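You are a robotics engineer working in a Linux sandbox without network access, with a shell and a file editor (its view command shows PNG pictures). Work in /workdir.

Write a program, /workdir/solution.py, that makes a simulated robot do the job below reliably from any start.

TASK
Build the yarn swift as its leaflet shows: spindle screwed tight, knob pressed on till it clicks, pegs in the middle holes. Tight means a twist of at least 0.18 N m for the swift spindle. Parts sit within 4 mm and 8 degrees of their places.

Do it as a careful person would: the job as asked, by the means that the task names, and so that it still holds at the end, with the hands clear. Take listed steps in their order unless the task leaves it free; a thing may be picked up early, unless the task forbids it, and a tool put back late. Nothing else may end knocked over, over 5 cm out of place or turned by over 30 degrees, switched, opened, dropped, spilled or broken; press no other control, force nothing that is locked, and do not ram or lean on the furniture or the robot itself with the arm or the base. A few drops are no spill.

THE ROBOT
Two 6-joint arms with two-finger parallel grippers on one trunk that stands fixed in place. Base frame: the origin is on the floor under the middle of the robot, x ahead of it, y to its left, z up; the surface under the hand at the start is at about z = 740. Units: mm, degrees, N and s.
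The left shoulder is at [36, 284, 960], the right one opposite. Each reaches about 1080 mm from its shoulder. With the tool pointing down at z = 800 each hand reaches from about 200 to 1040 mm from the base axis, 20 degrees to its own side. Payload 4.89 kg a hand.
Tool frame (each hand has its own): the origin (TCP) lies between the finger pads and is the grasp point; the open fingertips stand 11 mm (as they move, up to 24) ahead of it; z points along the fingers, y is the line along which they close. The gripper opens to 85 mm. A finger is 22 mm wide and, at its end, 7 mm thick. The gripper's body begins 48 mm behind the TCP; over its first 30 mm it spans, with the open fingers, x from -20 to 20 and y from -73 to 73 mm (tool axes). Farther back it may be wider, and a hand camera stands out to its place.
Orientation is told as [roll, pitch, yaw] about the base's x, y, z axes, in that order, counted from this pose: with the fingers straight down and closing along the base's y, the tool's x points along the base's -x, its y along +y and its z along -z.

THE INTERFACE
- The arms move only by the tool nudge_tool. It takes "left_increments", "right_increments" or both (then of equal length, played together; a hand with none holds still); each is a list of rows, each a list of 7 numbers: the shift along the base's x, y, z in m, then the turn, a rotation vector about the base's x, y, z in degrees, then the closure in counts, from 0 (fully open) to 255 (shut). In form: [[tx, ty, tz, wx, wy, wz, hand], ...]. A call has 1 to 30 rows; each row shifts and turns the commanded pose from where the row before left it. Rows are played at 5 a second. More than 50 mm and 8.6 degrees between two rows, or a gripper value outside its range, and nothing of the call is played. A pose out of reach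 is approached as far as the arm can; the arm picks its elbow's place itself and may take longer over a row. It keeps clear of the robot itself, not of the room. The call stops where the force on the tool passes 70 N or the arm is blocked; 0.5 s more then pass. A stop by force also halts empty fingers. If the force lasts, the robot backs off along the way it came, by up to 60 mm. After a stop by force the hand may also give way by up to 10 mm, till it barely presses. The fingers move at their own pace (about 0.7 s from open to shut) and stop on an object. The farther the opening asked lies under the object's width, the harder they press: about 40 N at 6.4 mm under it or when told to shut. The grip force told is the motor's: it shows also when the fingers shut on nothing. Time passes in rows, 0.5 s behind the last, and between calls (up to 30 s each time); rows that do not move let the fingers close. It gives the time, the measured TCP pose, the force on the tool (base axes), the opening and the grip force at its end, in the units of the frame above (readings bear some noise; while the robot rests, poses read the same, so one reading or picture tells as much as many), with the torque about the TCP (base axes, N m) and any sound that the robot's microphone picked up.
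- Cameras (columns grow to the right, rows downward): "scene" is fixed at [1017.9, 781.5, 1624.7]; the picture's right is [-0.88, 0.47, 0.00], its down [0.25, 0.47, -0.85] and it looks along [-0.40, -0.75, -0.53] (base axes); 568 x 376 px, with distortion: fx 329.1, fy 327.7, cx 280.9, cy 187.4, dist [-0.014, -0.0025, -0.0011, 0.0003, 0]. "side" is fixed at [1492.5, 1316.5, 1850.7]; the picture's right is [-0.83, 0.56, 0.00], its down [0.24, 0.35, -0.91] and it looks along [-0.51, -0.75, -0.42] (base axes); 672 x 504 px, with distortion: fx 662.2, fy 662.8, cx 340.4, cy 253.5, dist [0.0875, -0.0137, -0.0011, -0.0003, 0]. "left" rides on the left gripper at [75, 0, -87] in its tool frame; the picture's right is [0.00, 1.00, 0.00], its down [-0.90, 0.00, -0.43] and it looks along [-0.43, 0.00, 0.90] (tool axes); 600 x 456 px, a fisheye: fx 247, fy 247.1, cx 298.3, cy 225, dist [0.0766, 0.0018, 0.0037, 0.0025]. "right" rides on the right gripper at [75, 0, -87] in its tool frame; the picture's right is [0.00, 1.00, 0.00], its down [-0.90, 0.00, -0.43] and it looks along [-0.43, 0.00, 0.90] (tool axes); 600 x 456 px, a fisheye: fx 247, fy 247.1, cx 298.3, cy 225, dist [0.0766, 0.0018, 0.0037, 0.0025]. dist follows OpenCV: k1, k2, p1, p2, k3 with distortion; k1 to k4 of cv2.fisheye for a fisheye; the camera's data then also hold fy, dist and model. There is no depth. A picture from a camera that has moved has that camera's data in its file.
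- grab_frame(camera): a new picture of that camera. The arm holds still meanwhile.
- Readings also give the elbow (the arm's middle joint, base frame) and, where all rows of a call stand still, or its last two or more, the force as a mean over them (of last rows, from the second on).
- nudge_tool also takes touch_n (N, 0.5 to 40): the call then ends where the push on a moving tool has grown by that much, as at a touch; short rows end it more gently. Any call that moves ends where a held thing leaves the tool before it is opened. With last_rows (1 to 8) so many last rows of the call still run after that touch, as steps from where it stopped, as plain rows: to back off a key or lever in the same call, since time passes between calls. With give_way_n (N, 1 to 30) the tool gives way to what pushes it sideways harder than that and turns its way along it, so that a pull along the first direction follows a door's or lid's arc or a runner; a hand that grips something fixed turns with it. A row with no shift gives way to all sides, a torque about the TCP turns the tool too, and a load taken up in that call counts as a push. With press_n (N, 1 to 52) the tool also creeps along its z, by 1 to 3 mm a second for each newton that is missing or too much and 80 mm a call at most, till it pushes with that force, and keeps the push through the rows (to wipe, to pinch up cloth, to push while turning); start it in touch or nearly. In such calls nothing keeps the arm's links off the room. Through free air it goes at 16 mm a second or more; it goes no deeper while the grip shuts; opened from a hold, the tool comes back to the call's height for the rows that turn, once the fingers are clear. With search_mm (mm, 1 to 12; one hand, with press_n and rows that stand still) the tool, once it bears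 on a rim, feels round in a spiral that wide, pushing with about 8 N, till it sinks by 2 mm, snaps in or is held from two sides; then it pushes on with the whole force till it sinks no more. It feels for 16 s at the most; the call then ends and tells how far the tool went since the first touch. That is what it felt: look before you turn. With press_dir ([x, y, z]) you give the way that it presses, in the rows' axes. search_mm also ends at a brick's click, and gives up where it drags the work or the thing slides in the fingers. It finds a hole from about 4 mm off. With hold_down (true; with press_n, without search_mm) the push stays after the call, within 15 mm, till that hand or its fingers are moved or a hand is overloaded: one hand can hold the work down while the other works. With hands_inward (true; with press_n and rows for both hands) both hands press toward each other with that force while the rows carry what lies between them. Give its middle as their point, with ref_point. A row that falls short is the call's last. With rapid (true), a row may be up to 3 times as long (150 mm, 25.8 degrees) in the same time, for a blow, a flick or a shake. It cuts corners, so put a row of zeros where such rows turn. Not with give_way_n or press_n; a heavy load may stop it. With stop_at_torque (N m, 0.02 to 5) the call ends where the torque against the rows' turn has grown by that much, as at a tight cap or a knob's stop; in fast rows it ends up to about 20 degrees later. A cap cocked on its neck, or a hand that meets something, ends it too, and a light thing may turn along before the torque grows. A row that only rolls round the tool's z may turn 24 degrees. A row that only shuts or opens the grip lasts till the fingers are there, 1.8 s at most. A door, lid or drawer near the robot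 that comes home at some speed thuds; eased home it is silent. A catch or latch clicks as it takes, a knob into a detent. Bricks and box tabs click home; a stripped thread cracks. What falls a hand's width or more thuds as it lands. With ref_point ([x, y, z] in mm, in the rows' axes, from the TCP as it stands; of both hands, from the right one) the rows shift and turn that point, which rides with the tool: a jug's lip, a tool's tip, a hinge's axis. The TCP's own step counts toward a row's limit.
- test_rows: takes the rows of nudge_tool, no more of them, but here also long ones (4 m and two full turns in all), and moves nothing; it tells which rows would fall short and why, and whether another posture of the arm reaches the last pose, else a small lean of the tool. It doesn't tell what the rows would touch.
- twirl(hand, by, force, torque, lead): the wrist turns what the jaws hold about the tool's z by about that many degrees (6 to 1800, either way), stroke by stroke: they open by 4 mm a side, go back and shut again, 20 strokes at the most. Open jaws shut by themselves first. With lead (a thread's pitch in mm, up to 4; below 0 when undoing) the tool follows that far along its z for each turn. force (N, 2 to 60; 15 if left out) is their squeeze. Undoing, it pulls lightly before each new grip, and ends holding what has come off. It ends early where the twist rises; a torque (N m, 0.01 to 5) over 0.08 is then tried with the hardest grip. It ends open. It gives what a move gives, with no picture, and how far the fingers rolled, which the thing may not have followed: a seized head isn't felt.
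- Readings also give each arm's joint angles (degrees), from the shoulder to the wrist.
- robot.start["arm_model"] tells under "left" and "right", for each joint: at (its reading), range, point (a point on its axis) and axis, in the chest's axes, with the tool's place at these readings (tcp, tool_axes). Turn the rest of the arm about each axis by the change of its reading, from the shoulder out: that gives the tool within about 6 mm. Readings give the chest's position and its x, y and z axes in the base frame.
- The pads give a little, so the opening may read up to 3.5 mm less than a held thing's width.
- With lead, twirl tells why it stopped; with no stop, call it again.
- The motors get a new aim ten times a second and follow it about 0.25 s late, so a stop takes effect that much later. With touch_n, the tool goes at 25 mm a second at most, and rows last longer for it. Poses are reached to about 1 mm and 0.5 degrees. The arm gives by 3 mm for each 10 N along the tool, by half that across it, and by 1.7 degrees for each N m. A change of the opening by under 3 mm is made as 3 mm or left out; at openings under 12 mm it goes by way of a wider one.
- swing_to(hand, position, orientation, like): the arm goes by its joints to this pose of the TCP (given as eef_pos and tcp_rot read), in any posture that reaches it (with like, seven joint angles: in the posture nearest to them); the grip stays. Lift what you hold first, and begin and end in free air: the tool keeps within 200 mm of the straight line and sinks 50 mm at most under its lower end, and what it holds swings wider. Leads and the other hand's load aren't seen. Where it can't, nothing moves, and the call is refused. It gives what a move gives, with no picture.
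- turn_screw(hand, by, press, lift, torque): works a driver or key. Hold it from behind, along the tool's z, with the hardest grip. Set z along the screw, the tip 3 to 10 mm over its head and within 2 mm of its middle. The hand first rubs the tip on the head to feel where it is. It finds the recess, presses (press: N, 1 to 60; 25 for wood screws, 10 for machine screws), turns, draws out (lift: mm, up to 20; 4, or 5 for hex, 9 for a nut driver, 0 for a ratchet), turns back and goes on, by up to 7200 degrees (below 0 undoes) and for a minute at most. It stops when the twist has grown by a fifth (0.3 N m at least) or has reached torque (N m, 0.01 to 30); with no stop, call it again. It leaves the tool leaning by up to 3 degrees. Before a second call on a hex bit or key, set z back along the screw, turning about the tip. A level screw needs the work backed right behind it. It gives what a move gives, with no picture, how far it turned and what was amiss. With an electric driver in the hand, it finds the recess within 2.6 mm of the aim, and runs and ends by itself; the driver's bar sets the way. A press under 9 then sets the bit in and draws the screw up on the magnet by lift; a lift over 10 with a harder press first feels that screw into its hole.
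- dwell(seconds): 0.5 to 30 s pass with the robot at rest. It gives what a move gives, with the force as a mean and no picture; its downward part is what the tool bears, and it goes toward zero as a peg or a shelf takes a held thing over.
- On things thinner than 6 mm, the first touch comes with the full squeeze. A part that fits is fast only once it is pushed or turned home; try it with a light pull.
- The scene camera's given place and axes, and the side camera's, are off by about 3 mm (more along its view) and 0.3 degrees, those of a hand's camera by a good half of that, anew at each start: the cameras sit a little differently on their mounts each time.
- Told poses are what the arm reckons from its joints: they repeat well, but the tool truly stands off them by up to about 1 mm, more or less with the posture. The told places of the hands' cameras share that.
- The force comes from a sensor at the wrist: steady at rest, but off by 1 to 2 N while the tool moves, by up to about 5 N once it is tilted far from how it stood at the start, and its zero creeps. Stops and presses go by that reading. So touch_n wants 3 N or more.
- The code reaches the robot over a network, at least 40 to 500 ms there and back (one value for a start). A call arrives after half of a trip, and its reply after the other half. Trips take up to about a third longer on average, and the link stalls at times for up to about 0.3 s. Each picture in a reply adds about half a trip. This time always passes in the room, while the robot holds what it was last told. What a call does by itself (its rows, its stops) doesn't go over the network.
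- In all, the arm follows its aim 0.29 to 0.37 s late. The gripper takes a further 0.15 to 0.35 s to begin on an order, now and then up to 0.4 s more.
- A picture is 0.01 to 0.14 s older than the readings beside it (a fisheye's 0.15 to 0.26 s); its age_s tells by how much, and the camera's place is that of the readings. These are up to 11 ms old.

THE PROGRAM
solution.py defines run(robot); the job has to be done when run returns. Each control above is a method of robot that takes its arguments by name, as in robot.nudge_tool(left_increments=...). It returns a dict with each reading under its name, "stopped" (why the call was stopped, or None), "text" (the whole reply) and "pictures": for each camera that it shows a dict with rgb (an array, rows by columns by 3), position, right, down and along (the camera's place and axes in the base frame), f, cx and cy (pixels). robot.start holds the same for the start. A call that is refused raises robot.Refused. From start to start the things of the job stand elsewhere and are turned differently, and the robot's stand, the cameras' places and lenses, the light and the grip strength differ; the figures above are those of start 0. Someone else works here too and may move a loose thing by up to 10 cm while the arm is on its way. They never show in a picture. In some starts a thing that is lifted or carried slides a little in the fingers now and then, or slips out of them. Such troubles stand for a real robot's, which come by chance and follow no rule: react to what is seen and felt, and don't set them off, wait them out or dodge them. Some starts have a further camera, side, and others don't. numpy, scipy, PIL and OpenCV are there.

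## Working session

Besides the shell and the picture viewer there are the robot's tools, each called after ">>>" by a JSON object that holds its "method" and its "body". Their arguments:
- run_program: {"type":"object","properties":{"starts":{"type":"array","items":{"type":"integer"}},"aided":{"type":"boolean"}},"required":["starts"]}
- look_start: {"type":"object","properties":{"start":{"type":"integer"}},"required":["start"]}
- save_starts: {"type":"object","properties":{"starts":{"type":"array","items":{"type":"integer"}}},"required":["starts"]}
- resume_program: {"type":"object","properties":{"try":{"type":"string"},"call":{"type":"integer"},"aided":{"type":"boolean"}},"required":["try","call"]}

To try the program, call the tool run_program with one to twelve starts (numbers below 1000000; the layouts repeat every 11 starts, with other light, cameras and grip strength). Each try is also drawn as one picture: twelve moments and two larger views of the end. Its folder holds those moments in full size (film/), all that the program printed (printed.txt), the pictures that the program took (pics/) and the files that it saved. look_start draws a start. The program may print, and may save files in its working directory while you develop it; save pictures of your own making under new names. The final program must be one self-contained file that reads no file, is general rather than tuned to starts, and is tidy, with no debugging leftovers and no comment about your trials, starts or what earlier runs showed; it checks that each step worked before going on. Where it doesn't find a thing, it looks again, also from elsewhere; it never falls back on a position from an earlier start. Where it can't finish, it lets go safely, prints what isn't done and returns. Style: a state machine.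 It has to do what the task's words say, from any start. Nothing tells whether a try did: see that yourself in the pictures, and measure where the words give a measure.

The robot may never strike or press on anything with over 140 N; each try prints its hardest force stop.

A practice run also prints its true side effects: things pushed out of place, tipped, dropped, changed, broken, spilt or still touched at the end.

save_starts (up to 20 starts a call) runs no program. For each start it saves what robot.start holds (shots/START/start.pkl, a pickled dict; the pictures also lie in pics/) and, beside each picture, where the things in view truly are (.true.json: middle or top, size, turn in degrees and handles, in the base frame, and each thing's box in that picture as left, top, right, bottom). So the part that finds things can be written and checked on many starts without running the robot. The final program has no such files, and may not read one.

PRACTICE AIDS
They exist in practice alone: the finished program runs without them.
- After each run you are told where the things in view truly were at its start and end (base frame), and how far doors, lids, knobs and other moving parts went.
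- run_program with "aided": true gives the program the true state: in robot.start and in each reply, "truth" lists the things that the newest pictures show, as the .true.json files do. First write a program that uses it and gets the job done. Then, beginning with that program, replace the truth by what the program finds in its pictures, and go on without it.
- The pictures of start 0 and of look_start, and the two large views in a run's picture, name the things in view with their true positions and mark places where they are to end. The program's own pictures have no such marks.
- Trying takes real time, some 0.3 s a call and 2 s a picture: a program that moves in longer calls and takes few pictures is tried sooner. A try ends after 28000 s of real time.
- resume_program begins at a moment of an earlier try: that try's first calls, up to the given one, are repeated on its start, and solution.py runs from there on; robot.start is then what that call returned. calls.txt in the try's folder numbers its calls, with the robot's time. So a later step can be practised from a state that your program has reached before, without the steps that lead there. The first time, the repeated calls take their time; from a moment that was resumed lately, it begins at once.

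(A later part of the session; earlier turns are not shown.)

```bash
cd /workdir; cat src/p4.py
```

```text
# ---------------------------------------------------------------- planning

# A part at `source` is held by the tool at `pose`, where it is `width` wide; the jaws open `spare` wider for that.
Grip = collections.namedtuple('Grip', 'cost source pose width spare', defaults=(0,))
# If the `target` is the part's place in the swift, `step` is true, and it sits there on a `point` of a `host`.
Move = collections.namedtuple('Move', 'grip target step host point', defaults=(False, None, None))
# The shut fingers press on a part with the tool at `pose` and draw it along.
Drag = collections.namedtuple('Drag', 'pose shift')
# The swift's arms are turned about its spindle.
Turning = collections.namedtuple('Turning', 'grip angle')
HOVER = 35.0
LET_GO = 11.0


def grip_at(cost, source, point, R, width, depth):
    """The grip with given tool axes whose fingertips reach some depth past a point, or as far as the table allows."""
    tip = fingertip(width)
    pose = Pose(point - (tip - depth) * R[:, 2], R)
    return Grip(cost, source, pose.raised(max(0, TABLE + 1.9 - pose.out(pads(width, tip).corners)[:, 2].min())), width)


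def bar_grips(bar, for_fitting):
    """Ways to hold a bar. One that lies on a wrong face is taken high up, so that it can be tipped over."""
    kind, pose, usual = bar.kind, bar.pose, bar.as_usual > 0.7
    if for_fitting and not usual:
        return
    level = max((pose.R @ face for face in FACES), key=lambda R: R[2, 2])
    length, half_width, half_height = np.abs(level.T @ pose.R) @ kind.shape.half
    depth = kind.depth if usual else 8 - half_height
    offsets = [(40, 0)] if for_fitting else [(40, 0), (80, 4), (length - 17, 8)]
    for (offset, cost), end, away, lean in itertools.product(offsets, (0, 180), (0, 180), (0, 15, 30, 42, -15, -30)):
        yield grip_at(cost + abs(lean) / 4 + away / 20, pose, pose.p + offset * level @ towards(end),
                      level @ about_z(end) @ tool(away, (-lean, 0)), 2 * half_width, depth)


def round_grips(part, for_fitting):
    """Ways to hold a round part. Those for fitting let it be pressed into place."""
    kind = part.kind
    poses = [part.pose] + ([part.pose @ Pose(R=FLIPPED)] if kind in (WASHER, ROLLER) else [])
    for pose in (p for p in poses if len(poses) == 1 or tilt(p.R[:, 2]) < 110):
        slant, way = tilt(pose.R[:, 2]), heading(-pose.R[:, 2])
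        if slant < 20 or slant > 160:
            tools = [(abs(lean) / 2, tool(yaw, lean * towards(yaw)))
                     for yaw, lean in itertools.product(range(0, 360, 15), (0, 20, -20, 42, -42))]
        else:
            leans = [(slant - 35, 0), (slant - 45, 4), (slant - 28, 4)] if for_fitting else [(0, 0), (25, 6), (-25, 6)]
            tools = [(cost, tool(way + flip, lean * towards(way)))
                     for (lean, cost), flip in itertools.product(leans, (0, 180)) if lean < 65]
        for cost, R in tools:
            yield grip_at(cost, pose, pose.out([0, 0, kind.hold]), R, kind.width, kind.depth)
    if not for_fitting and 50 < tilt(part.pose.R[:, 2]) < 130:
        yield from makeshift_grips(part)


def makeshift_grips(part):
    """Further ways to hold a round part that lies in a tight spot: anywhere along its length, or by its two ends."""
    pose, shape = part.pose, part.shape
    bottom, top = shape.profile[[0, -1], 1]
    holds = [(8 + abs(z) / 4, z, width, 0) for z, width in shape.holds()] + [(10, (bottom + top) / 2, top - bottom, 90)]
    for (cost, z, width, across), lean, flip in itertools.product(holds, (0, 25, -25, 42, -42), (0, 180)):
        way = heading(pose.R[:, 2]) + across
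        for depth in (8, 3.5) if lean == 0 else (8,):
            yield grip_at(cost + abs(lean) / 4 + 8 - depth, pose, pose.out([0, 0, z]),
                          tool(way + flip, lean * towards(way)), width, depth)


def lays(part):
    """Axes with which a part may be put down, and how far above the table. A bar on a wrong face is let fall tilted."""
    kind, R = part.kind, part.pose.R
    if not kind.round:
        roll = 90 * round(heading([R[2, 2], R[2, 1]]) / 90)
        tips, drop = ([0], 0) if part.as_usual > 0.7 else ([50, -50], 4) if part.as_usual > -0.7 else ([65, -65], 21)
        turns = [about_z(part.pose.yaw + a) @ turn([roll + tip, 0, 0]) for a in range(-90, 90, 10) for tip in tips]
        return [axes for axes in turns if Thing(kind, Pose(R=axes)).as_usual > part.as_usual - 0.01], drop
    if tilt(R[:, 2]) < 20 or (tilt(R[:, 2]) > 160 and kind is not KNOB):
        return [stood_up(R) if tilt(R[:, 2]) < 20 else FLIPPED], 0
    level = about_z(heading(R[:, 2])) @ turn([0, 90 - tilt(R[:, 2]), 0]) @ about_z(-heading(R[:, 2])) @ R
    return [about_z(a) @ level for a in range(-180, 180, 30)], 0


def misfit(thing, place):
    """How far a thing is from a place, where 1 stands for 4 mm or 8 degrees."""
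    turning = turn_of(thing.pose.R @ place.R.T)
    if thing.kind.round:
        turning = turning - place.R[:, 2] * (turning @ place.R[:, 2])
    return max(norm(thing.pose.p - place.p) / 4, norm(turning) / 8)


def spokes(site, length, angles):
    """Points along lines that run out from a site at some angles."""
    return np.concatenate([site.p + np.arange(length, -1, -8)[:, None] * towards(site.yaw + a) for a in angles])


def feet_lines(site, angles=(0, 90, 180, 270)):
    return spokes(site, 112, angles)


def arm_lines(site):
    return spokes(site, 130, (45, 135, 225, 315))


def berth(kind):
    """How far a loose part must keep from the middle lines of the swift's feet and of its arms."""
    return 26 if kind.round else 21, 35 if kind in (KNOB, ROLLER, PEG) else 0


def steps_besides(parts):
    kinds = list(STEPS)
    for part in parts:
        kinds.remove(part.kind)
    return kinds


class Scene:
    """What is known of the table: the loose parts, the things that stay put, and the swift as far as it is built."""

    def __init__(self):
        self.loose, self.fixtures, self.built = [], [], []
        self.clutter, self.inland, self.site = np.zeros((0, 3)), None, None
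        self.tried_grips, self.missed_at, self.felt_home = [], [], None

    @property
    def things(self):
        return self.fixtures + self.built + self.loose

    @property
    def to_do(self):
        return steps_besides(self.built)

    @property
    def missing(self):
        return steps_besides(self.built + self.loose)

    @property
    def spinning(self):
        return [thing for thing in self.built if thing.kind in SPINNING]

    @property
    def skew(self):
        """How far the arms are turned from midway between the feet."""
        return wrap(self.fitted(LOWER_ARM).pose.yaw - self.site.yaw - 45, 90)

    def without(self, *left_out):
        return [thing for thing in self.things if thing not in left_out]

    def space(self, *left_out):
        return Space(self.without(*left_out), self.clutter)

    def fitted(self, kind):
        return next((thing for thing in self.built if thing.kind is kind), None)

    def in_block(self, thing):
        return thing.kind is PEG and tilt(thing.pose.R[:, 2]) < 20 and thing.pose.p[2] > TABLE + 20

    def afloat(self, thing):
        return thing.skin[:, 2].min() - (HOLE_FLOOR if self.in_block(thing) else TABLE)

    def neighbour(self, part):
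        """The nearest loose part, if it is near enough to keep the fingers from this one."""
        gaps = {t: t.distance(part.skin).min() for t in self.loose if t is not part and not self.in_block(t)}
        return min((t for t in gaps if gaps[t] < 45), key=gaps.get, default=None)

    def detect(self, views):
        """Find all things afresh."""
        top = Map(views).table_top()
        if top.sum() < 10000:
            return
        before, bars, upset = self.fixtures, [t for t in self.loose if not t.kind.round], self.site is not None
        self.inland, self.loose = Map.spacing(Map.XY[~top]) - Map.spacing(Map.XY[top]), []
        leaflets = search(Map(views, top), [LEAFLET], []) or [t for t in before if t.kind is LEAFLET]
        self.fixtures, plan = list(leaflets), Map(views, top & (Map.spacing(*[t.skin for t in leaflets]) > 9), leaflets)
        if self.built and not self.locate_swift(views):
            self.search_swift(plan)
        self.notice_seated(views)
        self.recount(views, trusting=True)
        self.loose += pick_out(views, bars, self.missing, self.things)
        self.loose += search(plan, [kind for kind in self.missing if not kind.round], self.things, TABLE, upset)
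        self.fixtures += search(plan, [BLOCK], self.things) or [t for t in before if t.kind is BLOCK]
        pegs = [Thing(PEG, t.pose @ hole) for t in self.fixtures if t.kind is BLOCK for hole in BLOCK_HOLES]
        self.loose += pick_out(views, pegs, self.missing, self.things)
        self.loose += search(plan, self.missing, self.things)
        plan = Map(views, plan.area, self.things)
        for level in (0, 22, 40, 60) if upset else ():
            self.loose += search(plan, self.missing, self.things, TABLE + level, upset)
        self.clutter = Map(views, top, self.things).clutter(70 if leaflets else 280)

    def refit(self, views, thing, weights=None, reaches=COARSE):
        """Fit a thing to the views, if they bear it out. Gives the evidence."""
        before, others = thing.pose, self.without(thing)
        if weights is None and abs(self.afloat(thing)) < 4:
            thing.pose = before.raised(-self.afloat(thing))
        fit(views, [(thing, resting(thing) if weights is None else weights)], others, reaches)
        evidence = Evidence(views, thing, others)
        if not evidence.good:
            thing.pose = before
        return evidence

    def review(self, view):
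        """Bring the things near the camera up to date. One that has left its place is a setback, once a place."""
        for thing in self.loose + self.fixtures:
            distance = norm(thing.pose.p - view.camera.p)
            if thing.kind is not LEAFLET and distance < 450:
                evidence = Evidence([view], thing, self.things)
                if evidence.shown > 0.6 and distance < 330 and self.refit([view], thing).good:
                    continue
                gone = evidence.shown > 0.4 and evidence.bare > 0.4
                if gone and all(norm(thing.pose.p - p) > 6 for p in self.missed_at):
                    self.missed_at.append(thing.pose.p)
                    raise Setback(f'the {thing.kind.name} is no longer where it was')

    def refit_piece(self, views, members, starts, weights, enough):
        """Fit parts as one piece, trying poses of the first until enough edges match. Tells if that worked."""
        first, others, tries = members[0].pose, self.without(*members), []
        shape = Group(members, first)
        for start in starts:
            piece = Thing(SWIFT, start, shape)
            fit(views, [(piece, weights)], others)
            evidence = Evidence(views, piece, others)
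            tries.append((evidence.good, evidence.votes, piece.pose))
            if evidence.good and evidence.edges > enough:
                break
        good, _, pose = max(tries, key=lambda entry: entry[:2])
        for thing in members if good else ():
            thing.pose = pose @ first.inv() @ thing.pose
        return good

    def locate_swift(self, views):
        """Fit the swift to the views: its standing half, its spinning half, then each arm within the joint's play.

        Tells if the views bear out the upper of the halves.
        """
        standing, good = [thing for thing in self.built if thing.kind not in SPINNING], False
        for members, z, rocking in ((standing, SEATS[UPPER_FOOT].z, 0.01), (self.spinning, SEATS[LOWER_ARM].z, 1)):
            if members:
                level = Pose([*members[0].pose.p[:2], z], about_z(members[0].pose.yaw))
                starts = [level.spun(spin) for spin in sorted(range(-42, 43, 6), key=abs)]
                good = self.refit_piece(views, members, starts, spread((4, 4, 0.2), (rocking, rocking, 4)), 0.55)
        for arm in self.spinning[:2] if good and len(self.spinning) > 1 else ():
            members = [arm] + [thing for thing in self.spinning[2:] if abs(arm.pose.into(thing.pose.p)[1]) < 20]
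            starts = [arm.pose.spun(spin) for spin in (0, 1.5, -1.5)]
            self.refit_piece(views, members, starts, spread((0.7, 0.7, 0.2), (0.5, 0.5, 1.5)), 0.75)
        self.site = Pose([*self.built[0].pose.p[:2], TABLE], about_z(self.built[0].pose.yaw))
        return good

    def seated(self, views, part, host, point):
        """Tell whether the views show a part in a seat. If so, the part is put there."""
        before, part.pose = part.pose, self.seat(part.kind, host, point, part.pose.R)
        seat, play = part.pose, 0.01 if part.kind in (LOWER_FOOT, UPPER_FOOT) else 1
        evidence = self.refit(views, part, spread((2, 2, 0.3 * play), (play, play, 2)))
        if not evidence.good or evidence.colour < 0.35 or misfit(part, seat) > 0.8:
            part.pose = before
        return part.pose is not before

    def notice_seated(self, views):
        """Find the part that is due if it is in its seat after all. A bar that merely fell there must be set anew."""
        for kind in self.to_do[:1] if self.built else ():
            for (host, point), yaw in itertools.product(self.free_seats(kind), (45, 135)):
                part = Thing(kind, self.site.spun(yaw))
                if self.seated(views, part, host, point):
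                    (self.built if kind.round or kind is self.felt_home else self.loose).append(part)
                    return

    def recount(self, views, trusting):
        """Count the pegs and rollers on the arms afresh. If trusting, those known stay unless the views deny them."""
        for arm, point in self.seats(PEG) if self.fitted(KNOB) else ():
            peg, roller = Thing(PEG, self.seat(PEG, arm, point, UPRIGHT)), Thing(ROLLER, Pose())
            known = [thing for thing in self.spinning[2:] if norm((thing.pose.p - peg.pose.p)[:2]) < 20]
            self.built = [thing for thing in self.built if thing not in known]
            topped = self.seated(views, roller, peg, SEATS[ROLLER].points[0])
            if topped and Evidence(views, peg, self.things + [roller]).colour > 0.25:
                self.built += [peg, roller]
            elif trusting and known and Evidence(views, known[-1], self.things).votes >= 0:
                self.built += known
            elif not topped and self.seated(views, peg, arm, point):
                self.built.append(peg)

    def search_swift(self, plan):
        """Look for the swift where it is no longer in its place."""
        places = [thing.pose for thing in self.built]
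        for pose in plan.candidates(LOWER_FOOT, UPRIGHT, TABLE, self.fixtures, 4) + [places[0]]:
            for thing, place in zip(self.built, places):
                thing.pose = pose @ places[0].inv() @ place
            if self.locate_swift(plan.views):
                return

    def choose_site(self):
        """Pick the place and turn for the swift that has room, is in reach, and has the fewest parts in its way."""
        centres = Map.XY[::4, ::4].reshape(-1, 2)
        foot = next(t for t in self.loose if t.kind is LOWER_FOOT)
        centres = np.r_[[foot.pose.p[:2]], centres]
        centres = centres[(norm(centres - SHOULDER[:2]) < 830) & (self.inland[Map.cells(centres)] > 70)]
        standing = Map.spacing(self.clutter, *[t.skin for t in self.fixtures])
        tall = Map.spacing(self.clutter, *[t.skin for t in self.things if t.kind is LEAFLET or self.in_block(t)])
        parts = [(t, Map.spacing(t.skin)) for t in self.loose if t.kind is not LOWER_FOOT and not self.in_block(t)]
        best = []
        for spin in range(-90, 90, 5):
            site = Pose(R=about_z(foot.pose.yaw + spin))
            lower, feet, arms = (Map.cells(centres[:, None] + X[:, :2])
                                 for X in (feet_lines(site, (0, 180)), feet_lines(site), arm_lines(site)))
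            margin = np.min([standing[feet].min(1) - 17, tall[arms].min(1) - 18, self.inland[feet].min(1) - 6], 0)
            effort = 0.02 * norm(centres - foot.pose.p[:2]) + 0.01 * abs(spin)
            cost = effort + 4 * (effort > 0) + np.maximum(0, 200 - self.inland[Map.cells(centres)]) / 10
            for thing, spacing in parts:
                from_feet, from_arms = berth(thing.kind)
                room = spacing[lower if thing.kind is UPPER_FOOT else feet].min(1) - from_feet
                if thing.kind.round:
                    room = np.minimum(room, spacing[arms].min(1) - from_arms if from_arms else room)
                    cost += np.where(room < 4, 14, np.maximum(0, 14 - room) / 2)
                else:
                    margin = np.minimum(margin, room + 4)
            far = norm(centres[:, None] + spokes(site, 90, (45, 135, 225, 315))[:, :2] - SHOULDER[:2]).max(1)
            cost += np.maximum(0, 24 - margin) ** 2 / 8 + np.maximum(0, far - 850) ** 2 / 80 + 1000 * (margin < 4)
            best += [(cost[i], Pose([*centres[i], TABLE], site.R)) for i in np.argsort(cost)[:1]]
        cost, self.site = min(best, key=lambda pair: pair[0], default=(1000, None))
        if cost >= 1000:
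            raise Setback('there is no room to build the swift')

    def in_the_way(self, thing):
        if self.in_block(thing) or thing.kind is LOWER_FOOT:
            return False
        if thing.skin[:, 2].max() > TABLE + 62:
            return True
        spacing, (from_feet, from_arms) = Map.spacing(thing.skin), berth(thing.kind)
        feet = feet_lines(self.site, (0, 180)) if thing.kind is UPPER_FOOT else feet_lines(self.site)
        return (self.fitted(UPPER_FOOT) is None and spacing[Map.cells(feet)].min() < from_feet - 2
                or self.fitted(UPPER_ARM) is None and spacing[Map.cells(arm_lines(self.site))].min() < from_arms)

    def seat(self, kind, host, point, R):
        """The pose of a part on its host, with its axes as near to R as the seat allows."""
        if host is None:
            p, yaw, period = self.site.p + kind.shape.half[2] * UP, self.site.yaw, 180
        else:
            p = vec(*host.pose.out(point)[:2], SEATS[kind].z)
            yaw, period = (self.site.yaw + 45, 90) if kind is LOWER_ARM else (host.pose.yaw + 90, 180)
        if kind.round:
            return Pose(p, stood_up(R))
        return Pose(p, about_z(heading(R[:, 0]) + wrap(yaw - heading(R[:, 0]), period)) @ kind.rests[0])

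    def seats(self, kind):
        """The hosts and their points on which a kind of part can sit."""
        if kind not in SEATS:
            return [(None, None)]
        return [(host, point) for host in self.built if host.kind in SEATS[kind].hosts for point in SEATS[kind].points]

    def free_seats(self, kind):
        taken = [thing.pose.p for thing in self.built if thing.kind is kind]
        return [(host, point) for host, point in self.seats(kind)
                if all(norm((p - host.pose.out(point))[:2]) > 20 for p in taken)]

    def usable_grips(self, part, space, for_fitting, roll):
        """The grips that have room, shut on the part alone and have not failed twice, cheapest first."""
        usable = []
        for grip in (round_grips if part.kind.round else bar_grips)(part, for_fitting):
            posture, tried = Posture(grip.pose), sum(apart(grip.pose, pose) < 30 for pose in self.tried_grips)
            alone = space.clearance(pads(grip.width - 4, fingertip(grip.width)), grip.pose) > 0.5
            for spare, cost in ((16, 0), (8, 6)) if alone and posture.spare > 4 and tried < 2 else ():
                room = space.access(grip.pose, grip.width, spare, HOVER)
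                if room > 0:
                    cost += grip.cost + 1.5 * (Space.PLENTY - room) + max(0, 25 - posture.spare) / 3
                    cost += abs(posture.roll - roll) / 90 + abs(posture.roll) / 60 + 8 * tried
                    usable.append(grip._replace(cost=cost, spare=spare))
                    break
        return sorted(usable, key=lambda grip: grip.cost)

    def plan(self, part, roll):
        """Take a part to its seat if it is due and can be gripped for that; else get it to a better place, or None."""
        def uncovered(planner):
            return functools.partial(self.plan_uncovering, planner)

        planners = [self.plan_fitting, uncovered(self.plan_fitting)] if part.kind is self.to_do[0] else []
        planners += [functools.partial(self.plan_shift, limit=limit) for limit in (10, 40)]
        if part.kind.round:
            planners += [self.plan_shift, uncovered(self.plan_shift), self.plan_drag, uncovered(self.plan_drag)]
        else:
            planners += [self.plan_drag, self.plan_shift]
        return next(filter(None, (planner(part, roll) for planner in planners)), None)

    def plan_fitting(self, part, roll):
        """The best move that takes a part straight to a seat, or None."""
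        kind, space, least, best = part.kind, self.space(part), math.inf, None
        rise = (SEATS[kind].lead if kind in SEATS else 0) + 14
        seats = [(host, point, self.space(part, host) if kind in (SPINDLE, WASHER) else space)
                 for host, point in self.free_seats(kind)]
        for grip in self.usable_grips(part, space, True, roll)[:12]:
            if grip.cost >= least or (kind.round and tilt(grip.source.R[:, 2]) > 135):
                continue
            grip_roll = Posture(grip.pose).roll
            for (host, point, around), spin in itertools.product(seats, range(0, 360, 15 if kind.round else 90)):
                target = self.seat(kind, host, point, about_z(spin) @ grip.source.R)
                there = target @ grip.source.inv() @ grip.pose
                posture = Posture(there)
                cost = grip.cost + abs(posture.roll - grip_roll) / 60 + max(0, 40 - posture.spare) / 4
                if cost < least:
                    room = around.access(there, grip.width, LET_GO, rise)
                    cost += (Space.PLENTY - room) / 2
                    if room > 0 and cost < least:
                        least, best = cost, Move(grip, target, True, host, point)
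        return best

    def spots(self, part):
        """Free places on the table for a part, best first."""
        kind, R, (turns, drop) = part.kind, part.pose.R, lays(part)
        spacing = Map.spacing(self.clutter, *[t.skin for t in self.without(part)])
        from_feet, from_arms = berth(kind)
        spacing = np.minimum(spacing, Map.spacing(feet_lines(self.site)) - from_feet + 8)
        spacing = np.minimum(spacing, Map.spacing(arm_lines(self.site)) - from_arms + 8) if from_arms else spacing
        centres = Map.XY[::6, ::6].reshape(-1, 2)
        centres = centres[(norm(centres - SHOULDER[:2]) < 960) & (self.inland[Map.cells(centres)] > 45)]
        spots = []
        for axes in turns:
            skin = kind.shape.skin @ axes.T
            cells = Map.cells(centres[:, None] + skin[::5, :2])
            room = spacing[cells].min(1)
            cost = norm(centres - part.pose.p[:2]) / 15 + norm(turn_of(axes @ R.T)) / 20
            cost += np.maximum(0, 34 - room) / 1.5 + np.maximum(0, 40 - self.inland[cells].min(1)) / 8
            cost += np.maximum(0, norm(centres - SHOULDER[:2]) - 860) / 6
            z = TABLE + drop - skin[:, 2].min()
            spots += [(cost[i], (*centres[i], z), axes) for i in np.flatnonzero(room > 13)]
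        return [Pose(p, axes) for _, p, axes in sorted(spots, key=lambda spot: spot[0])[:400]]

    def plan_shift(self, part, roll, limit=None):
        """The best move that puts a part on a free spot, or None.

        With a limit, there must be a grip for fitting it from that spot which costs less.
        """
        kind, space = part.kind, self.space(part)
        options = self.usable_grips(part, space, False, roll)
        for spot in self.spots(part) if options else ():
            if limit and not any(grip.cost < limit for grip in self.usable_grips(Thing(kind, spot), space, True, roll)):
                continue
            spins = sorted(range(-180, 180, 30), key=abs) if tilt(spot.R[:, 2]) < 20 and kind.round else [0]
            for grip, spin in itertools.product(options[:40], spins):
                shift = spot.spun(spin) @ part.pose.inv()
                if space.access((shift @ grip.pose).raised(0.5), grip.width, LET_GO, HOVER) > 3:
                    return Move(grip, shift @ grip.source)
        return None

    def bar_pulls(self, bar):
        """The nearer end of a bar, and how far it can be drawn towards the robot."""
        ends = [bar.pose.out([side * (bar.shape.half[0] - 14), 0, 0]) for side in (-1, 1)]
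        point = min(ends, key=lambda p: norm(p - SHOULDER)) + bar.shape.half[2] * UP
        way, free = -outward(point), Map.spacing(self.clutter, *[t.skin for t in self.without(bar)])
        pulls = [d for d in range(15, 76, 10) if free[Map.cells(point + np.arange(d + 1)[:, None] * way)].min() > 24]
        return [(point, pull * way) for pull in pulls[-1:]]

    def round_pulls(self, part):
        """Points on top of a low round part, and shifts that would draw it into the open without making it roll."""
        skin, space, axis = part.skin, self.space(part), part.pose.R[:, 2]
        middle, pulls = (skin.min(0) + skin.max(0)) / 2, []
        ways = [towards(heading(axis) + angle) for angle in range(0, 360, 180 if abs(axis[2]) < 0.7 else 30)]
        for way, pull in itertools.product(ways, (55, 40, 28)) if np.ptp(skin[:, 2]) < 34 else ():
            point = middle + 0.4 * ((skin - middle) @ way).max() * way
            point[2] = skin[norm((skin - point)[:, :2]) < 9, 2].max(initial=middle[2])
            rooms = [space.clearance(part.shape, part.pose.moved(d * way)) - d / 5 for d in np.linspace(0, pull, 5)[1:]]
            if min(rooms) > -2 and self.inland[Map.cells(middle + pull * way)] > 24:
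                pulls.append((pull + rooms[-1], point, pull * way))
        return [option[1:] for option in sorted(pulls, key=lambda option: -option[0])]

    def plan_drag(self, part, roll):
        """A drag that draws a far bar in or a round part out of a tight spot, or None."""
        space = self.space(part)
        for point, shift in self.round_pulls(part) if part.kind.round else self.bar_pulls(part):
            for lean, twist in itertools.product((20, 30, 40, 47), (0, 160, -160)):
                R = tool(heading(-shift) + twist, lean * unit(-shift))
                tips = pads(0, fingertip(0)).corners @ R.T
                pose = Pose(point - tips[tips[:, 2] < tips[:, 2].min() + 3].mean(0), R)
                if all(space.access(pose.moved(t * shift), 0, 0, 20) > 0 for t in (0, 0.5, 1)):
                    return Drag(pose, shift)
        return None

    def spin_arms(self, angle):
        for thing in self.spinning:
            thing.pose = thing.pose.spun(angle, self.site.p)

    def plan_turning(self, angle):
        """The best way to turn the arms by an angle, by a roller or else by an arm, or None."""
        hub, arc = self.site.p, np.linspace(0, angle, 2 + int(abs(angle) / 6))[1:]
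        beside, around = Space(self.fixtures + self.loose, self.clutter), self.space(*self.spinning)
        if any(beside.clearance(thing.shape, thing.pose.spun(a, hub)) < 2 for thing in self.spinning for a in arc):
            return None
        options = [(grip.cost + 20 * (thing.kind is not ROLLER), grip)
                   for thing in self.spinning if thing.kind is not PEG
                   for grip in self.usable_grips(thing, self.space(thing), False, 0)[:4]]
        for _, grip in sorted(options, key=lambda option: option[0]):
            if all(around.access(grip.pose.spun(a, hub), grip.width, LET_GO, HOVER) > 0 for a in arc):
                return Turning(grip, angle)
        return None

    def plan_uncovering(self, planner, part, roll):
        """A turn of the arms after which a planner finds a move for a part that they keep the hand from, or None."""
        if self.fitted(UPPER_ARM) is None:
            return None
        near = norm((part.pose.p - self.site.p)[:2]) < 190
        for angle in [-self.skew] * int(abs(self.skew) > 8) + [22, -22, 45, -45] * int(near):
            self.spin_arms(angle)
            move = planner(part, roll)
            self.spin_arms(-angle)
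            turning = move and self.plan_turning(angle)
            if turning:
                return turning
        return None

    def viewpoint(self, point, distance, yaw):
        """A tool pose from which the camera sees a point from above, turned as near to a yaw as may be, or None."""
        space, screens = self.space(), [t for t in self.fixtures if t.kind is LEAFLET]
        twists = (0, 45, -45, 90, -90, 135, -135, 180)
        for margin, back, lean, twist in itertools.product((25, 0), (0, 50, 100), (0, 15, 30, 45), twists):
            R = tool(yaw + twist, lean * outward(point))
            eye = point - (distance + back) * R @ vec(-0.25, 0, 0.97)
            pose = Pose(eye - R @ CAMERA, R)
            hidden = any(t.shape.hides(t.pose.into([point]), t.pose.into(eye), margin)[0] for t in screens)
            if pose.p[2] > TABLE + 135 and not hidden and Posture(pose).spare > 12 and space.room(pose, OPEN) > 10:
                return pose
        return None
```

```bash
cd /workdir; cat src/p3.py; sed -n 200,348p src/p1.py
```

```text
# ---------------------------------------------------------------- the arm

DOWN = np.diag([-1.0, 1.0, -1.0])
BEAM = vec(120, 960)  # x and z of the front edge of the beam that carries the arms
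PARKED_ARM = vec(150, -320)  # x and y of the right upper arm while that arm is parked
CAMERA = vec(75, 0, -87)  # in the tool's frame
OPEN = 85.3


class Setback(Exception):
    """A step did not work. The job may go on after a new look."""


def tool(yaw, lean=(0, 0)):
    """The tool's axes: pointing down, turned by a yaw, then leaning its tip so many degrees along x and y."""
    return turn([lean[1], -lean[0], 0]) @ about_z(yaw) @ DOWN


def yaw_and_lean(R):
    lean = unit(R[:2, 2]) * tilt(-R[:, 2])
    return heading((turn([-lean[1], lean[0], 0]) @ R @ DOWN)[:, 0]), lean


def outward(p):
    return unit((p - SHOULDER) * (1, 1, 0))


def fingertip(gap):
    """How far the fingertips stand ahead of the TCP."""
    return float(np.interp(gap, [18.5, 28.3, 38.4, 52.5, 68.5, OPEN], [24.5, 23.9, 23, 21, 17, 11.1]))


def pads(gap, tip):
    return Boxes([((-11, side * gap / 2, tip - 40), (11, side * (gap / 2 + 7.5), tip)) for side in (-1, 1)])


def gripper_body(gap, tip):
    knuckles = [((-20, side * gap / 2, tip - 62), (20, side * (gap / 2 + 31), tip - 34)) for side in (-1, 1)]
    return Boxes(knuckles + [((-20, -68, -95), (20, 68, -50)), ((-40, -44, -145), (40, 44, -66)),
                             ((38, -25, -125), (98, 25, -74))])


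def blinds(gap):
    """Clouds of points on the pads, the fingers' links and the palm, which hide things from the hand's camera."""
    near, tip = gap / 2, fingertip(gap)
    pad, palm = lattice((-11, near, tip - 40), (11, near + 7.5, tip), 12), lattice((-40, 0, -100), (40, 40, -64), 12)
    links = np.r_[lattice((-20, near, tip - 62), (20, near + 28, tip - 38), 12),
                  lattice((-20, 20, -100), (20, 70, -66), 12)]
    return [X * (1, side, 1) for X in (pad, palm, links) for side in (-1, 1)]


class Posture:
    """The left arm at a tool pose: its reach to spare, its first and last joint angles, and its outer links."""

    def __init__(self, pose):
        x, z = pose.R[:, 0], pose.R[:, 2]
        wrist = pose.p - 242 * z - SHOULDER
        self.swing = -heading(wrist) - math.degrees(math.asin(min(1, 134 / norm(wrist[:2]))))
        ahead, aside = towards(-self.swing), towards(90 - self.swing)
        link = unit(np.cross(z, aside))
        self.roll = heading([-link @ x, np.cross(link, x) @ z])
        out, up = (wrist - 100 * link) @ ahead, (wrist - 100 * link)[2]
        span = math.hypot(out, up)
        rise = math.atan2(up, out) + math.acos(np.clip((span ** 2 + 425 ** 2 - 392 ** 2) / (850 * span), -1, 1))
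        elbow = SHOULDER + 425 * (math.cos(rise) * ahead + math.sin(rise) * UP)
        wrist, knee = SHOULDER + wrist, SHOULDER + wrist - 100 * link
        joints = np.array([wrist, knee, pose.p - 150 * z, pose.out(CAMERA)])
        free = (norm(np.maximum(joints[:2, ::2] - BEAM, 0)).min() > 85 and norm(joints[:, :2] - PARKED_ARM).min() > 145
                and norm((joints[:2] - SHOULDER + 134 * aside)[:, :2]).min() > 160)
        self.spare = 817 - span if free and abs(self.roll) < 168 and abs(z @ aside) < 0.82 else -100
        self.links = [(pose.p - 160 * z, wrist - 15 * z, 46), (wrist, knee - 15 * link, 46),
                      (knee, knee + 120 * aside, 46), (knee + 110 * aside, knee + 170 * aside, 58),
                      (knee + 127 * aside, elbow, 58)]


def path(start, goal, step=45.0, turning=8.0):
    """Poses from one pose to another; the tool turns the way round that its last joint allows."""
    (yaw0, lean0), (yaw1, lean1) = yaw_and_lean(start.R), yaw_and_lean(goal.R)
    a, b = Posture(start), Posture(goal)
    rough = (b.roll - b.swing) - (a.roll - a.swing)
    yaw = rough + wrap(yaw1 - yaw0 - rough)
    count = max(1, math.ceil(norm(goal.p - start.p) / step), math.ceil((abs(yaw) + norm(lean1 - lean0)) / turning))
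    return [Pose(start.p + t * (goal.p - start.p), tool(yaw0 + t * yaw, lean0 + t * (lean1 - lean0)))
            for t in np.arange(1, count + 1) / count]


def corners(stops):
    """The stops of a way, less the first and those that it passes straight through."""
    kept = stops[:1]
    for stop, after in zip(stops[1:], stops[2:]):
        if all(apart(stop, pose) > 3 for pose in kept[-1:] + path(kept[-1], after, 3, 3)):
            kept.append(stop)
    return kept[1:] + stops[-1:]


class Hand:
    def __init__(self, robot, name):
        self.robot, self.name, self.reply = robot, name, robot.start
        self.aim, self.closure, self.mount, self.sounds = self.pose, 0.0, Pose(), []

    def read(self, key):
        return self.reply[f'{self.name}_{key}']

    @property
    def pose(self):
        attitude = Rotation.from_euler('xyz', self.read('tcp_rot'), degrees=True)
        return Pose(self.read('eef_pos'), attitude.as_matrix() @ DOWN)

    @property
    def gap(self):
        return self.read('finger_gap')

    def play(self, poses, **options):
        """Send the tool through poses. Gives the reason if it was stopped on the way."""
        for first in range(0, len(poses), 30):
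            chunk = poses[first:first + 30]
            rows = [[*map(float, np.r_[(b.p - a.p) / 1000, turn_of(b.R @ a.R.T)]), self.closure]
                    for a, b in zip([self.aim] + chunk, chunk)]
            try:
                self.reply = self.robot.nudge_tool(**{f'{self.name}_increments': rows}, **options)
            except self.robot.Refused as refusal:
                raise Setback(f'a move was refused: {refusal}') from refusal
            for sounds in re.findall(r'^heard: (.*)', self.reply['text'], re.MULTILINE):
                self.sounds += re.findall(r'\w+', sounds)
            stopped, self.aim = self.reply['stopped'], chunk[-1]
            if stopped or 'press_n' in options or norm(self.pose.p - self.aim.p) > 1.8:
                self.aim = self.pose
            if stopped:
                return stopped
        return None

    def go(self, *stops, step=45.0):
        """Move through free air, pausing at each corner."""
        poses = []
        for start, goal in zip((self.aim, *stops), stops):
            poses += poses[-1:] + path(start, goal, step)
        stopped = self.play(poses)
        if not stopped and norm(self.pose.p - stops[-1].p) > 4:
            stopped = self.play(path(self.aim, stops[-1], step))
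        if stopped or norm(self.pose.p - stops[-1].p) > 4:
            raise Setback(f'the hand did not get there: {stopped or "out of reach"}')

    def settle(self, goal):
        """Go to a pose nearby and trim away what the arm leaves undone."""
        self.go(goal, step=20)
        for _ in range(3):
            shift, turning = goal.p - self.pose.p, turn_of(goal.R @ self.pose.R.T)
            if norm(shift) < 0.6 and np.abs(turning).max() < 0.35:
                break
            shift, turning = shift - np.clip(shift, -0.2, 0.2), turning - np.clip(turning, -0.15, 0.15)
            self.aim = Pose(goal.p - shift, turn(-turning) @ goal.R)
            self.go(goal)

    def feel_down(self, z, touch=5, step=4):
        """Lower the TCP to a height, or until it touches something."""
        return self.play(path(self.aim, self.aim.raised(z - self.aim.p[2]), step), touch_n=touch)

    def press(self, force, poses=(), **options):
        return self.play(list(poses) or [self.aim] * 3, press_n=force, press_dir=[0, 0, -1], **options)

    def open_to(self, gap):
        self.closure = float(np.clip(255 * (1 - gap / OPEN), 0, 255))
        self.play([self.aim] * 2)

    def holds(self, width):
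        return self.closure == 255 and abs(self.gap - width) < 3.6

    def look(self):
        self.play([self.aim])
        picture = self.robot.grab_frame(camera=self.name)['pictures'][self.name]
        return View(picture, self.mount, [self.pose.out(X) for X in blinds(self.gap)])


class Space:
    """Tells how much room the arm has among things."""
    PLENTY = 14.0

    def __init__(self, things, clutter):
        self.points = np.concatenate([thing.skin for thing in things] + [clutter])
        margins = [np.full(len(thing.shape.skin), 6.0 * (thing.kind is LEAFLET)) for thing in things]
        self.margins = np.concatenate(margins + [np.full(len(clutter), 6.0)])

    def clearance(self, shape, pose):
        near = norm(self.points - pose.p) < shape.radius + 30
        return (shape.distance(pose.into(self.points[near])) - self.margins[near]).min(initial=30)

    def room(self, pose, width, spare=0.0):
        """Clearance beyond what is needed, with the jaws opened by `spare` more than `width`; below 0 it won't do."""
        posture = Posture(pose)
        fingers, body = (shape(width + spare, fingertip(width)) for shape in (pads, gripper_body))
        if posture.spare < 4 or pose.out(fingers.corners)[:, 2].min() < TABLE + 1 \
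                or pose.out(body.corners)[:, 2].min() < TABLE + 5:
            return -1.0
        room = min(self.clearance(fingers, pose) - 1, self.clearance(body, pose) - 3, self.PLENTY)
        for a, b, radius in posture.links if room > 0 else ():
            high = self.points[:, 2] > min(a[2], b[2]) - radius - 35
            X = self.points[high] - a
            along = np.clip(X @ (b - a) / norm(b - a) ** 2, 0, 1)
            room = min(room, (norm(X - along[:, None] * (b - a)) - self.margins[high]).min(initial=999) - radius - 8,
                       min(a[2], b[2]) - radius - TABLE - 10)
        return room

    def access(self, pose, width, spare, rise):
        """The least room on the way straight down to a pose."""
        room = self.PLENTY
        for height in (0, rise / 2, rise):
            room = min(room, self.room(pose.raised(height), width, spare)) if room > 0 else room
        return room

    def eased(self, pose, gap):
        """A pose itself, or the nearest one with room if it strains the arm."""
        if Posture(pose).spare >= 4:
            return pose
        yaw, lean = yaw_and_lean(pose.R)
        options = [Pose(pose.p - inward * outward(pose.p) + 5 * UP, tool(yaw + twist, part * lean))
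                   for inward, twist, part in itertools.product((0, 10, 25, 50), (0, 10, -10), (1, 0.8, 0.5, 0))]
        return min((option for option in options if self.room(option, gap) > 0 and Posture(option).spare >= 8),
                   key=lambda option: apart(option, pose), default=pose)

    def route(self, start, goal, gap, load=None, floor=0.0):
        """Stops that lead up from the start, across at the lowest clear height, and down to the goal.

        The load is a thing in the tool's frame. It is carried low for as long as nothing is in its way.
        """
        def climb(pose, z):
            top = over = pose.raised(max(0, z - pose.p[2]))
            for _ in range(40):
                top = top.raised(-8) if Posture(top).spare < 4 and top.p[2] > pose.p[2] + 8 else top
                over = over.moved(-10 * outward(over.p)) if Posture(over).spare < 12 else over
                if Posture(top).spare >= 4 and Posture(over).spare >= 12:
                    break
            return [top] if top is over else [top, over]

        def clear(pose, margin):
            if load is not None:
                carried = pose @ load.pose
                height = carried.out(load.shape.skin)[:, 2].min() - TABLE
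                if min(self.clearance(load.shape, carried), height) < margin + 6:
                    return False
            return self.room(pose, gap) > margin

        def stairs(stops, margin):
            level, steps = start.p[2] + 20, []
            for a, b in zip(stops, stops[1:]):
                poses = [a] + path(a, b, 18)
                for pair in zip(poses, poses[1:]):
                    while level < pair[0].p[2] and not all(clear(pose.below(level), margin) for pose in pair):
                        steps += [pair[0].below(level), pair[0].below(level + 25)]
                        level += 25
                steps.append(b.below(level))
            return [stops[0].below(start.p[2] + 20)] + steps

        first, lowest = self.eased(start, gap), max(floor, min(start.p[2], goal.p[2]))
        for margin, z in itertools.product((10, 2), np.arange(lowest, max(1130, lowest + 1), 15)):
            up, down = climb(first, z), climb(goal, z)[::-1]
            if clear(up[-1], margin) and clear(down[0], margin):
                for via in ([], [Pose(up[-1].p, down[0].R)], [Pose(down[0].p, up[-1].R)]):
                    stops = up + via + down
                    if all(clear(pose, margin) for a, b in zip(stops, stops[1:]) for pose in path(a, b, 18)):
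                        return corners([start, first] + (stops if load is None else stairs(stops, margin)) + [goal])
        raise Setback('there is no clear way for the hand')
        self.core = lattice((10 - w, 0, 10), (w - 10, 0, height - 10), 20)

    def edges(self, eye):
        return self.creases


class Turned:
    """A part turned about z, given by its (radius, z) profile from the bottom up and the bore at its ends."""

    def __init__(self, profile, bore=0.0):
        self.profile = np.array(profile, float)
        self.radius = norm(self.profile).max()
        self.normals = unit(np.diff(self.profile, axis=0))[:, ::-1] * (1, -1)
        self.spans = [(a[1], b[1], a[0], b[0]) for a, b in zip(self.profile, self.profile[1:]) if b[1] > a[1]]
        self.mouths = [ring(0, 0, z, bore, 24) for z in self.profile[[0, -1], 1] if bore]
        levels = [(z, r0 + (r1 - r0) * (z - z0) / (z1 - z0)) for z0, z1, r0, r1 in self.spans
                  for z in np.linspace(z0, z1, math.ceil((z1 - z0) / 6) + 1)]
        self.skin = np.concatenate([ring(0, 0, z, r, 4 + int(r))[0] for z, r in levels])
        self.core = np.concatenate([ring(0, 0, 0.93 * z, 0.6 * r + 0.5 * bore, int(r * r / 12) + 1)[0]
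                                    for z, r in levels])

    def distance(self, X):
        rho, z = norm(X[:, :2]), X[:, 2]
        return np.min([box_distance(np.c_[rho - max(r0, r1), np.maximum(z0 - z, z - z1)])
                       for z0, z1, r0, r1 in self.spans], 0)

    def holds(self):
        """Places along the axis where jaws would meet the part with their middle, and its width at each."""
        def width(z, reach):
            return 2 * max(max(r0, r1) for z0, z1, r0, r1 in self.spans if z0 - reach < z < z1 + reach)

        places = np.arange(self.profile[0, 1] + 4, self.profile[-1, 1] - 3, 9)
        return [(z, width(z, 6)) for z in places if width(z, 6) == width(z, 13)]

    def edges(self, eye):
        pieces = list(self.mouths)
        for (r, z), n0, n1 in zip(self.profile[1:], self.normals, self.normals[1:]):
            if n0[0] * n1[1] - n0[1] * n1[0] > 0:
                X, T = ring(0, 0, z, r, max(16, int(3.2 * r)))
                sight = np.c_[X[:, :2] @ eye[:2] / r - r, np.full(len(X), eye[2] - z)]
                keep = ((sight @ n0) * (sight @ n1) < 0) | ((sight @ n0 > 0) & (n0 @ n1 < 0.3))
                pieces.append((X[keep], T[keep]))
        for (r0, z0), (r1, z1), n in zip(self.profile, self.profile[1:], self.normals):
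            if n[0] < 0.1 or math.hypot(r1 - r0, z1 - z0) < 3.5:
                continue
            graze = (r0 - n[1] / n[0] * (eye[2] - z0)) / max(norm(eye[:2]), 1e-6)
            for side in (-1, 1) if abs(graze) < 1 else ():
                way = towards(heading(eye) + side * math.degrees(math.acos(graze)))
                pieces.append(line(r0 * way + z0 * UP, r1 * way + z1 * UP, 2, 0.7))
        return join(pieces)

    def hides(self, X, eye, grow):
        sight = eye - X
        rise = np.where(np.abs(sight[:, 2]) < 1e-9, 1e-9, sight[:, 2])
        nearest = -(X[:, :2] * sight[:, :2]).sum(1) / np.maximum((sight[:, :2] ** 2).sum(1), 1e-9)
        hidden = np.zeros(len(X), bool)
        for z0, z1, r0, r1 in self.spans:
            a, b = (z0 - grow - X[:, 2]) / rise, (z1 + grow - X[:, 2]) / rise
            t0, t1 = np.maximum(np.minimum(a, b), 0), np.minimum(np.maximum(a, b), 1)
            rho = norm(X[:, :2] + np.clip(nearest, t0, t1)[:, None] * sight[:, :2])
            hidden |= (t0 < t1) & (rho < (min(r0, r1) if grow < 0 else max(r0, r1)) + grow)
        return hidden


class Group:
    """Several things taken as one rigid shape."""

    def __init__(self, things, origin):
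        self.members = [(t.shape, origin.inv() @ t.pose) for t in things]
        self.radius = max(norm(pose.p) + shape.radius for shape, pose in self.members)
        self.core = np.concatenate([pose.out(shape.core) for shape, pose in self.members])

    def edges(self, eye):
        seen = [(shape.edges(pose.into(eye)), pose) for shape, pose in self.members]
        return join([(pose.out(X), T @ pose.R.T) for (X, T), pose in seen])

    def hides(self, X, eye, grow):
        return np.any([shape.hides(pose.into(X), pose.into(eye), grow) for shape, pose in self.members], 0)


# ---------------------------------------------------------------- the things of the job

class Kind:
    """A kind of thing: its shape, its colours, the attitudes it rests in (the usual one first) and how it is held.

    width: between the jaws; hold: where along its axis it is held; depth: how far the fingertips reach past that.
    """

    def __init__(self, name, shape, colours, rests, width=0.0, hold=0.0, depth=0.0):
        self.name, self.shape, self.colours, self.rests = name, shape, colours, rests
        self.width, self.hold, self.depth = width, hold, depth
        self.round = isinstance(shape, Turned)


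class Thing:
    def __init__(self, kind, pose, shape=None):
        self.kind, self.pose, self.shape = kind, pose, shape or kind.shape

    @property
    def skin(self):
        return self.pose.out(self.shape.skin)

    @property
    def as_usual(self):
        """1 if the thing has its usual side up, -1 if it has that side down."""
        return self.pose.R[2] @ self.kind.rests[0][2]

    def distance(self, X):
        return self.shape.distance(self.pose.into(X))


FOOT = Bar(240, 32, 20, 33.6, [0], 4.3)
ARM = Bar(280, 28, 16, 29.2, [-120, -90, -60, 0, 60, 90, 120], 5.2)
LOWER_FOOT = Kind('lower foot', FOOT, ['dark wood'], [UPRIGHT], 32, 0, 7)
UPPER_FOOT = Kind('upper foot', FOOT, ['dark wood'], [FLIPPED], 32, 0, 7)
LOWER_ARM = Kind('lower arm', ARM, ['light wood'], [UPRIGHT], 28, 0, 5.5)
UPPER_ARM = Kind('upper arm', ARM, ['light wood'], [FLIPPED], 28, 0, 5.5)
SPINDLE = Kind('spindle', Turned([(0, -23.5), (3.4, -23.5), (3.85, -22), (3.85, -7.9), (14.6, -7.9), (14.6, 7.9),
                                  (4.9, 7.9), (4.9, 33.4), (3.85, 33.4), (3.85, 42.7), (0, 42.7)]),
               ['brass', 'grey'], [ON_SIDE, ON_SIDE.T], 29.3, 0, 6)
WASHER = Kind('washer', Turned([(0, -4), (16, -4), (16, 4), (0, 4)], 5.6), ['grey'], [UPRIGHT, ON_SIDE], 32, 0, 2.2)
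KNOB = Kind('knob', Turned([(0, -10), (13, -10), (13, 3), (11.75, 7), (8, 9), (0, 10)]),
            ['red'], [UPRIGHT, FLIPPED, ON_SIDE, ON_SIDE.T], 25.6, -3, 4)
PEG = Kind('peg', Turned([(0, -15), (5, -15), (5, 0), (9, 0), (9, 4), (6, 4), (6, 58), (4, 60), (0, 60)]),
           ['light wood'], [ON_SIDE, ON_SIDE.T, UPRIGHT], 12, 46, 12)
ROLLER = Kind('roller', Turned([(0, -22.5), (14.7, -22.5), (14.7, -17.5), (11.4, -16.3), (11.4, 16.3), (14.7, 17.5),
                                (14.7, 22.5), (0, 22.5)], 7), ['blue'], [UPRIGHT, ON_SIDE], 29.6, 20, 15)
BLOCK = Kind('peg block', Bar(230, 44, 26), ['light wood', 'dark wood'], [UPRIGHT])
LEAFLET = Kind('leaflet', Leaflet(420, 300, 193), ['grey'], [Leaflet.STANCE, about_z(180) @ Leaflet.STANCE])
SWIFT = Kind('swift', None, ['dark wood', 'light wood', 'brass', 'grey', 'red', 'blue'], [UPRIGHT])
BLOCK_HOLES = [Pose([side * x, 0, 13]) for side in (-1, 1) for x in (-40, 5, 50, 95)]  # for the block either way round
HOLE_FLOOR = TABLE + 11  # where the tip of a peg is while it stands in the block

STEPS = [LOWER_FOOT, UPPER_FOOT, SPINDLE, WASHER, LOWER_ARM, UPPER_ARM, KNOB] + [PEG] * 4 + [ROLLER] * 4
SPINNING = (LOWER_ARM, UPPER_ARM, PEG, ROLLER)

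# Where a part goes: on which parts, over which points of them, at what height, and how far it slides into place.
Seat = collections.namedtuple('Seat', 'hosts points z lead')
SEATS = {
    UPPER_FOOT: Seat([LOWER_FOOT], [(0, 0, 0)], TABLE + 10, 20),
    SPINDLE: Seat([UPPER_FOOT], [(0, 0, 0)], TABLE + 34, 10),
    WASHER: Seat([SPINDLE], [(0, 0, 38)], TABLE + 40, 35),
    LOWER_ARM: Seat([SPINDLE], [(0, 0, 38)], TABLE + 52, 27),
    UPPER_ARM: Seat([LOWER_ARM], [(0, 0, 0)], TABLE + 52, 19),
    KNOB: Seat([SPINDLE], [(0, 0, 38)], TABLE + 73.3, 8),
    PEG: Seat([LOWER_ARM, UPPER_ARM], [(-90, 0, 0), (90, 0, 0)], TABLE + 60, 15),
    ROLLER: Seat([PEG], [(0, 0, 56)], TABLE + 86.5, 57),
}
SCREWED_HOME = TABLE + 28
```

```bash
cd /workdir; ls dev runs | tail -120 | tr '\n' ' '; echo; cat dev/mkres.py; cat dev/build.py; sed -n 535,600p runs/039_start161/calls.txt | cut -c1-150; cat runs/039_start161/printed.txt | head -40
```

```text
005_start0 006_start4 007_start4 008_start4 009_start4 010_start4 011_start4 013_start4 014_start4 015_start4 016_start4 017_start0 017_start1 017_start10 017_start12 017_start2 017_start3 017_start31 017_start4 017_start5 017_start6 017_start7 017_start8 018_start0 018_start6 019_start0 019_start4 020_start0 020_start1 020_start2 020_start3 020_start5 020_start7 021_start10 021_start4 021_start6 021_start8 022_start4 023_start100 023_start101 023_start102 023_start103 023_start104 023_start105 023_start106 023_start107 024_start108 024_start109 024_start110 024_start111 024_start112 024_start113 025_start114 025_start115 025_start116 025_start117 025_start118 025_start119 026_start120 026_start121 026_start122 026_start123 026_start124 026_start125 026_start126 026_start127 027_start128 027_start130 027_start131 027_start132 027_start133 028_start132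 029_start132 030_start128 031_start134 031_start135 031_start136 031_start137 031_start138 031_start139 031_start140 031_start141 031_start142 031_start143 031_start144 031_start145 032_start137 033_start137 034_start137 035_start137 036_start137 037_start137 037_start146 037_start148 037_start149 037_start150 037_start151 037_start152 038_start151 038_start153 038_start154 038_start155 038_start156 038_start157 039_start158 039_start159 039_start160 039_start161 039_start163 039_start164 039_start165 039_start166 039_start167 039_start168 039_start169 040_start161 041_start161 042_start161 043_start161 044_start161 
import sys,pickle,base64,os,subprocess
run,n=sys.argv[1],int(sys.argv[2])
s=min((s for s in pickle.load(open(f'/workdir/runs/{run}/snaps.pkl','rb')) if s['n']>n),key=lambda s:s['n'])
os.environ['CONFIG']=os.environ.get('CONFIG','')+f"\n_N={n}\n_STATE={base64.b64encode(pickle.dumps(s['job']))!r}"
subprocess.run(['python3','/workdir/dev/build.py','dbg','res'])
import sys,os
s=''.join(open(f'/workdir/src/p{i}.py').read() for i in range(1,6))
open('/workdir/dev/full.py','w').write(s)
for extra in sys.argv[1:]: s+='\n\n'+open(f'/workdir/dev/{extra}.py').read().replace('#CONFIG',os.environ.get('CONFIG',''))
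open('/workdir/solution.py','w').write(s)
535 1006.1 s nudge_tool
536 1008.0 s nudge_tool
537 1009.0 s nudge_tool
538 1009.1 s grab_frame
539 1016.7 s nudge_tool
540 1020.2 s nudge_tool
541 1021.2 s nudge_tool
542 1021.4 s grab_frame
543 1022.9 s nudge_tool
544 1024.0 s nudge_tool
545 1025.0 s nudge_tool
546 1027.7 s nudge_tool
547 1029.3 s nudge_tool
548 1031.2 s nudge_tool
549 1032.3 s nudge_tool
550 1032.5 s grab_frame
551 1035.3 s nudge_tool
552 1037.6 s nudge_tool
553 1038.6 s nudge_tool
554 1038.8 s grab_frame
555 1041.7 s nudge_tool
556 1045.2 s nudge_tool
557 1046.3 s nudge_tool
558 1046.5 s grab_frame
559 1047.8 s nudge_tool
560 1048.9 s nudge_tool
561 1051.1 s nudge_tool
562 1052.3 s nudge_tool
563 1053.9 s nudge_tool
564 1055.0 s nudge_tool
565 1055.2 s grab_frame
566 1062.4 s nudge_tool
567 1063.5 s nudge_tool
568 1063.6 s grab_frame
569 1065.2 s nudge_tool
570 1070.1 s nudge_tool
571 1071.8 s nudge_tool
572 1073.6 s nudge_tool
573 1074.7 s nudge_tool
574 1074.8 s grab_frame
575 1078.0 s nudge_tool
576 1080.0 s nudge_tool
577 1081.1 s nudge_tool
578 1081.2 s grab_frame
579 1084.3 s nudge_tool
580 1086.5 s nudge_tool
581 1087.6 s nudge_tool
582 1087.8 s grab_frame
583 1089.1 s nudge_tool
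584 1090.2 s nudge_tool
585 1091.3 s nudge_tool
586 1092.3 s nudge_tool
587 1094.6 s nudge_tool
588 1095.7 s nudge_tool
589 1096.7 s nudge_tool
590 1097.9 s nudge_tool
591 1099.8 s nudge_tool
592 1100.8 s nudge_tool
593 1101.0 s grab_frame
594 1108.2 s nudge_tool
595 1110.9 s nudge_tool
596 1111.9 s nudge_tool
597 1112.2 s grab_frame
598 1113.9 s nudge_tool
599 1114.9 s nudge_tool
600 1119.8 s nudge_tool
Setback: the hand did not get there: stopped in row 5 (left hand): the held thing left the tool; the commanded pose is now the measured one.
Setback: the peg is not seen under the roller.
Setback: the peg is not seen under the roller.
Setback: the peg is not seen under the roller.
Setback: the peg is not seen under the roller.
Setback: the peg is not seen under the roller.
Setback: the peg is not seen under the roller.
Setback: the peg is not seen under the roller.
Setback: the peg is not seen under the roller.
Setback: the peg is not seen under the roller.
Setback: the peg is not seen under the roller.
Setback: the peg is not seen under the roller.
Setback: the peg is not seen under the roller.
Setback: the hand did not get there: stopped in row 22 (left hand): the held thing left the tool; the commanded pose is now the measured one.
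Not done: the peg is not fitted; the roller is not fitted.
```

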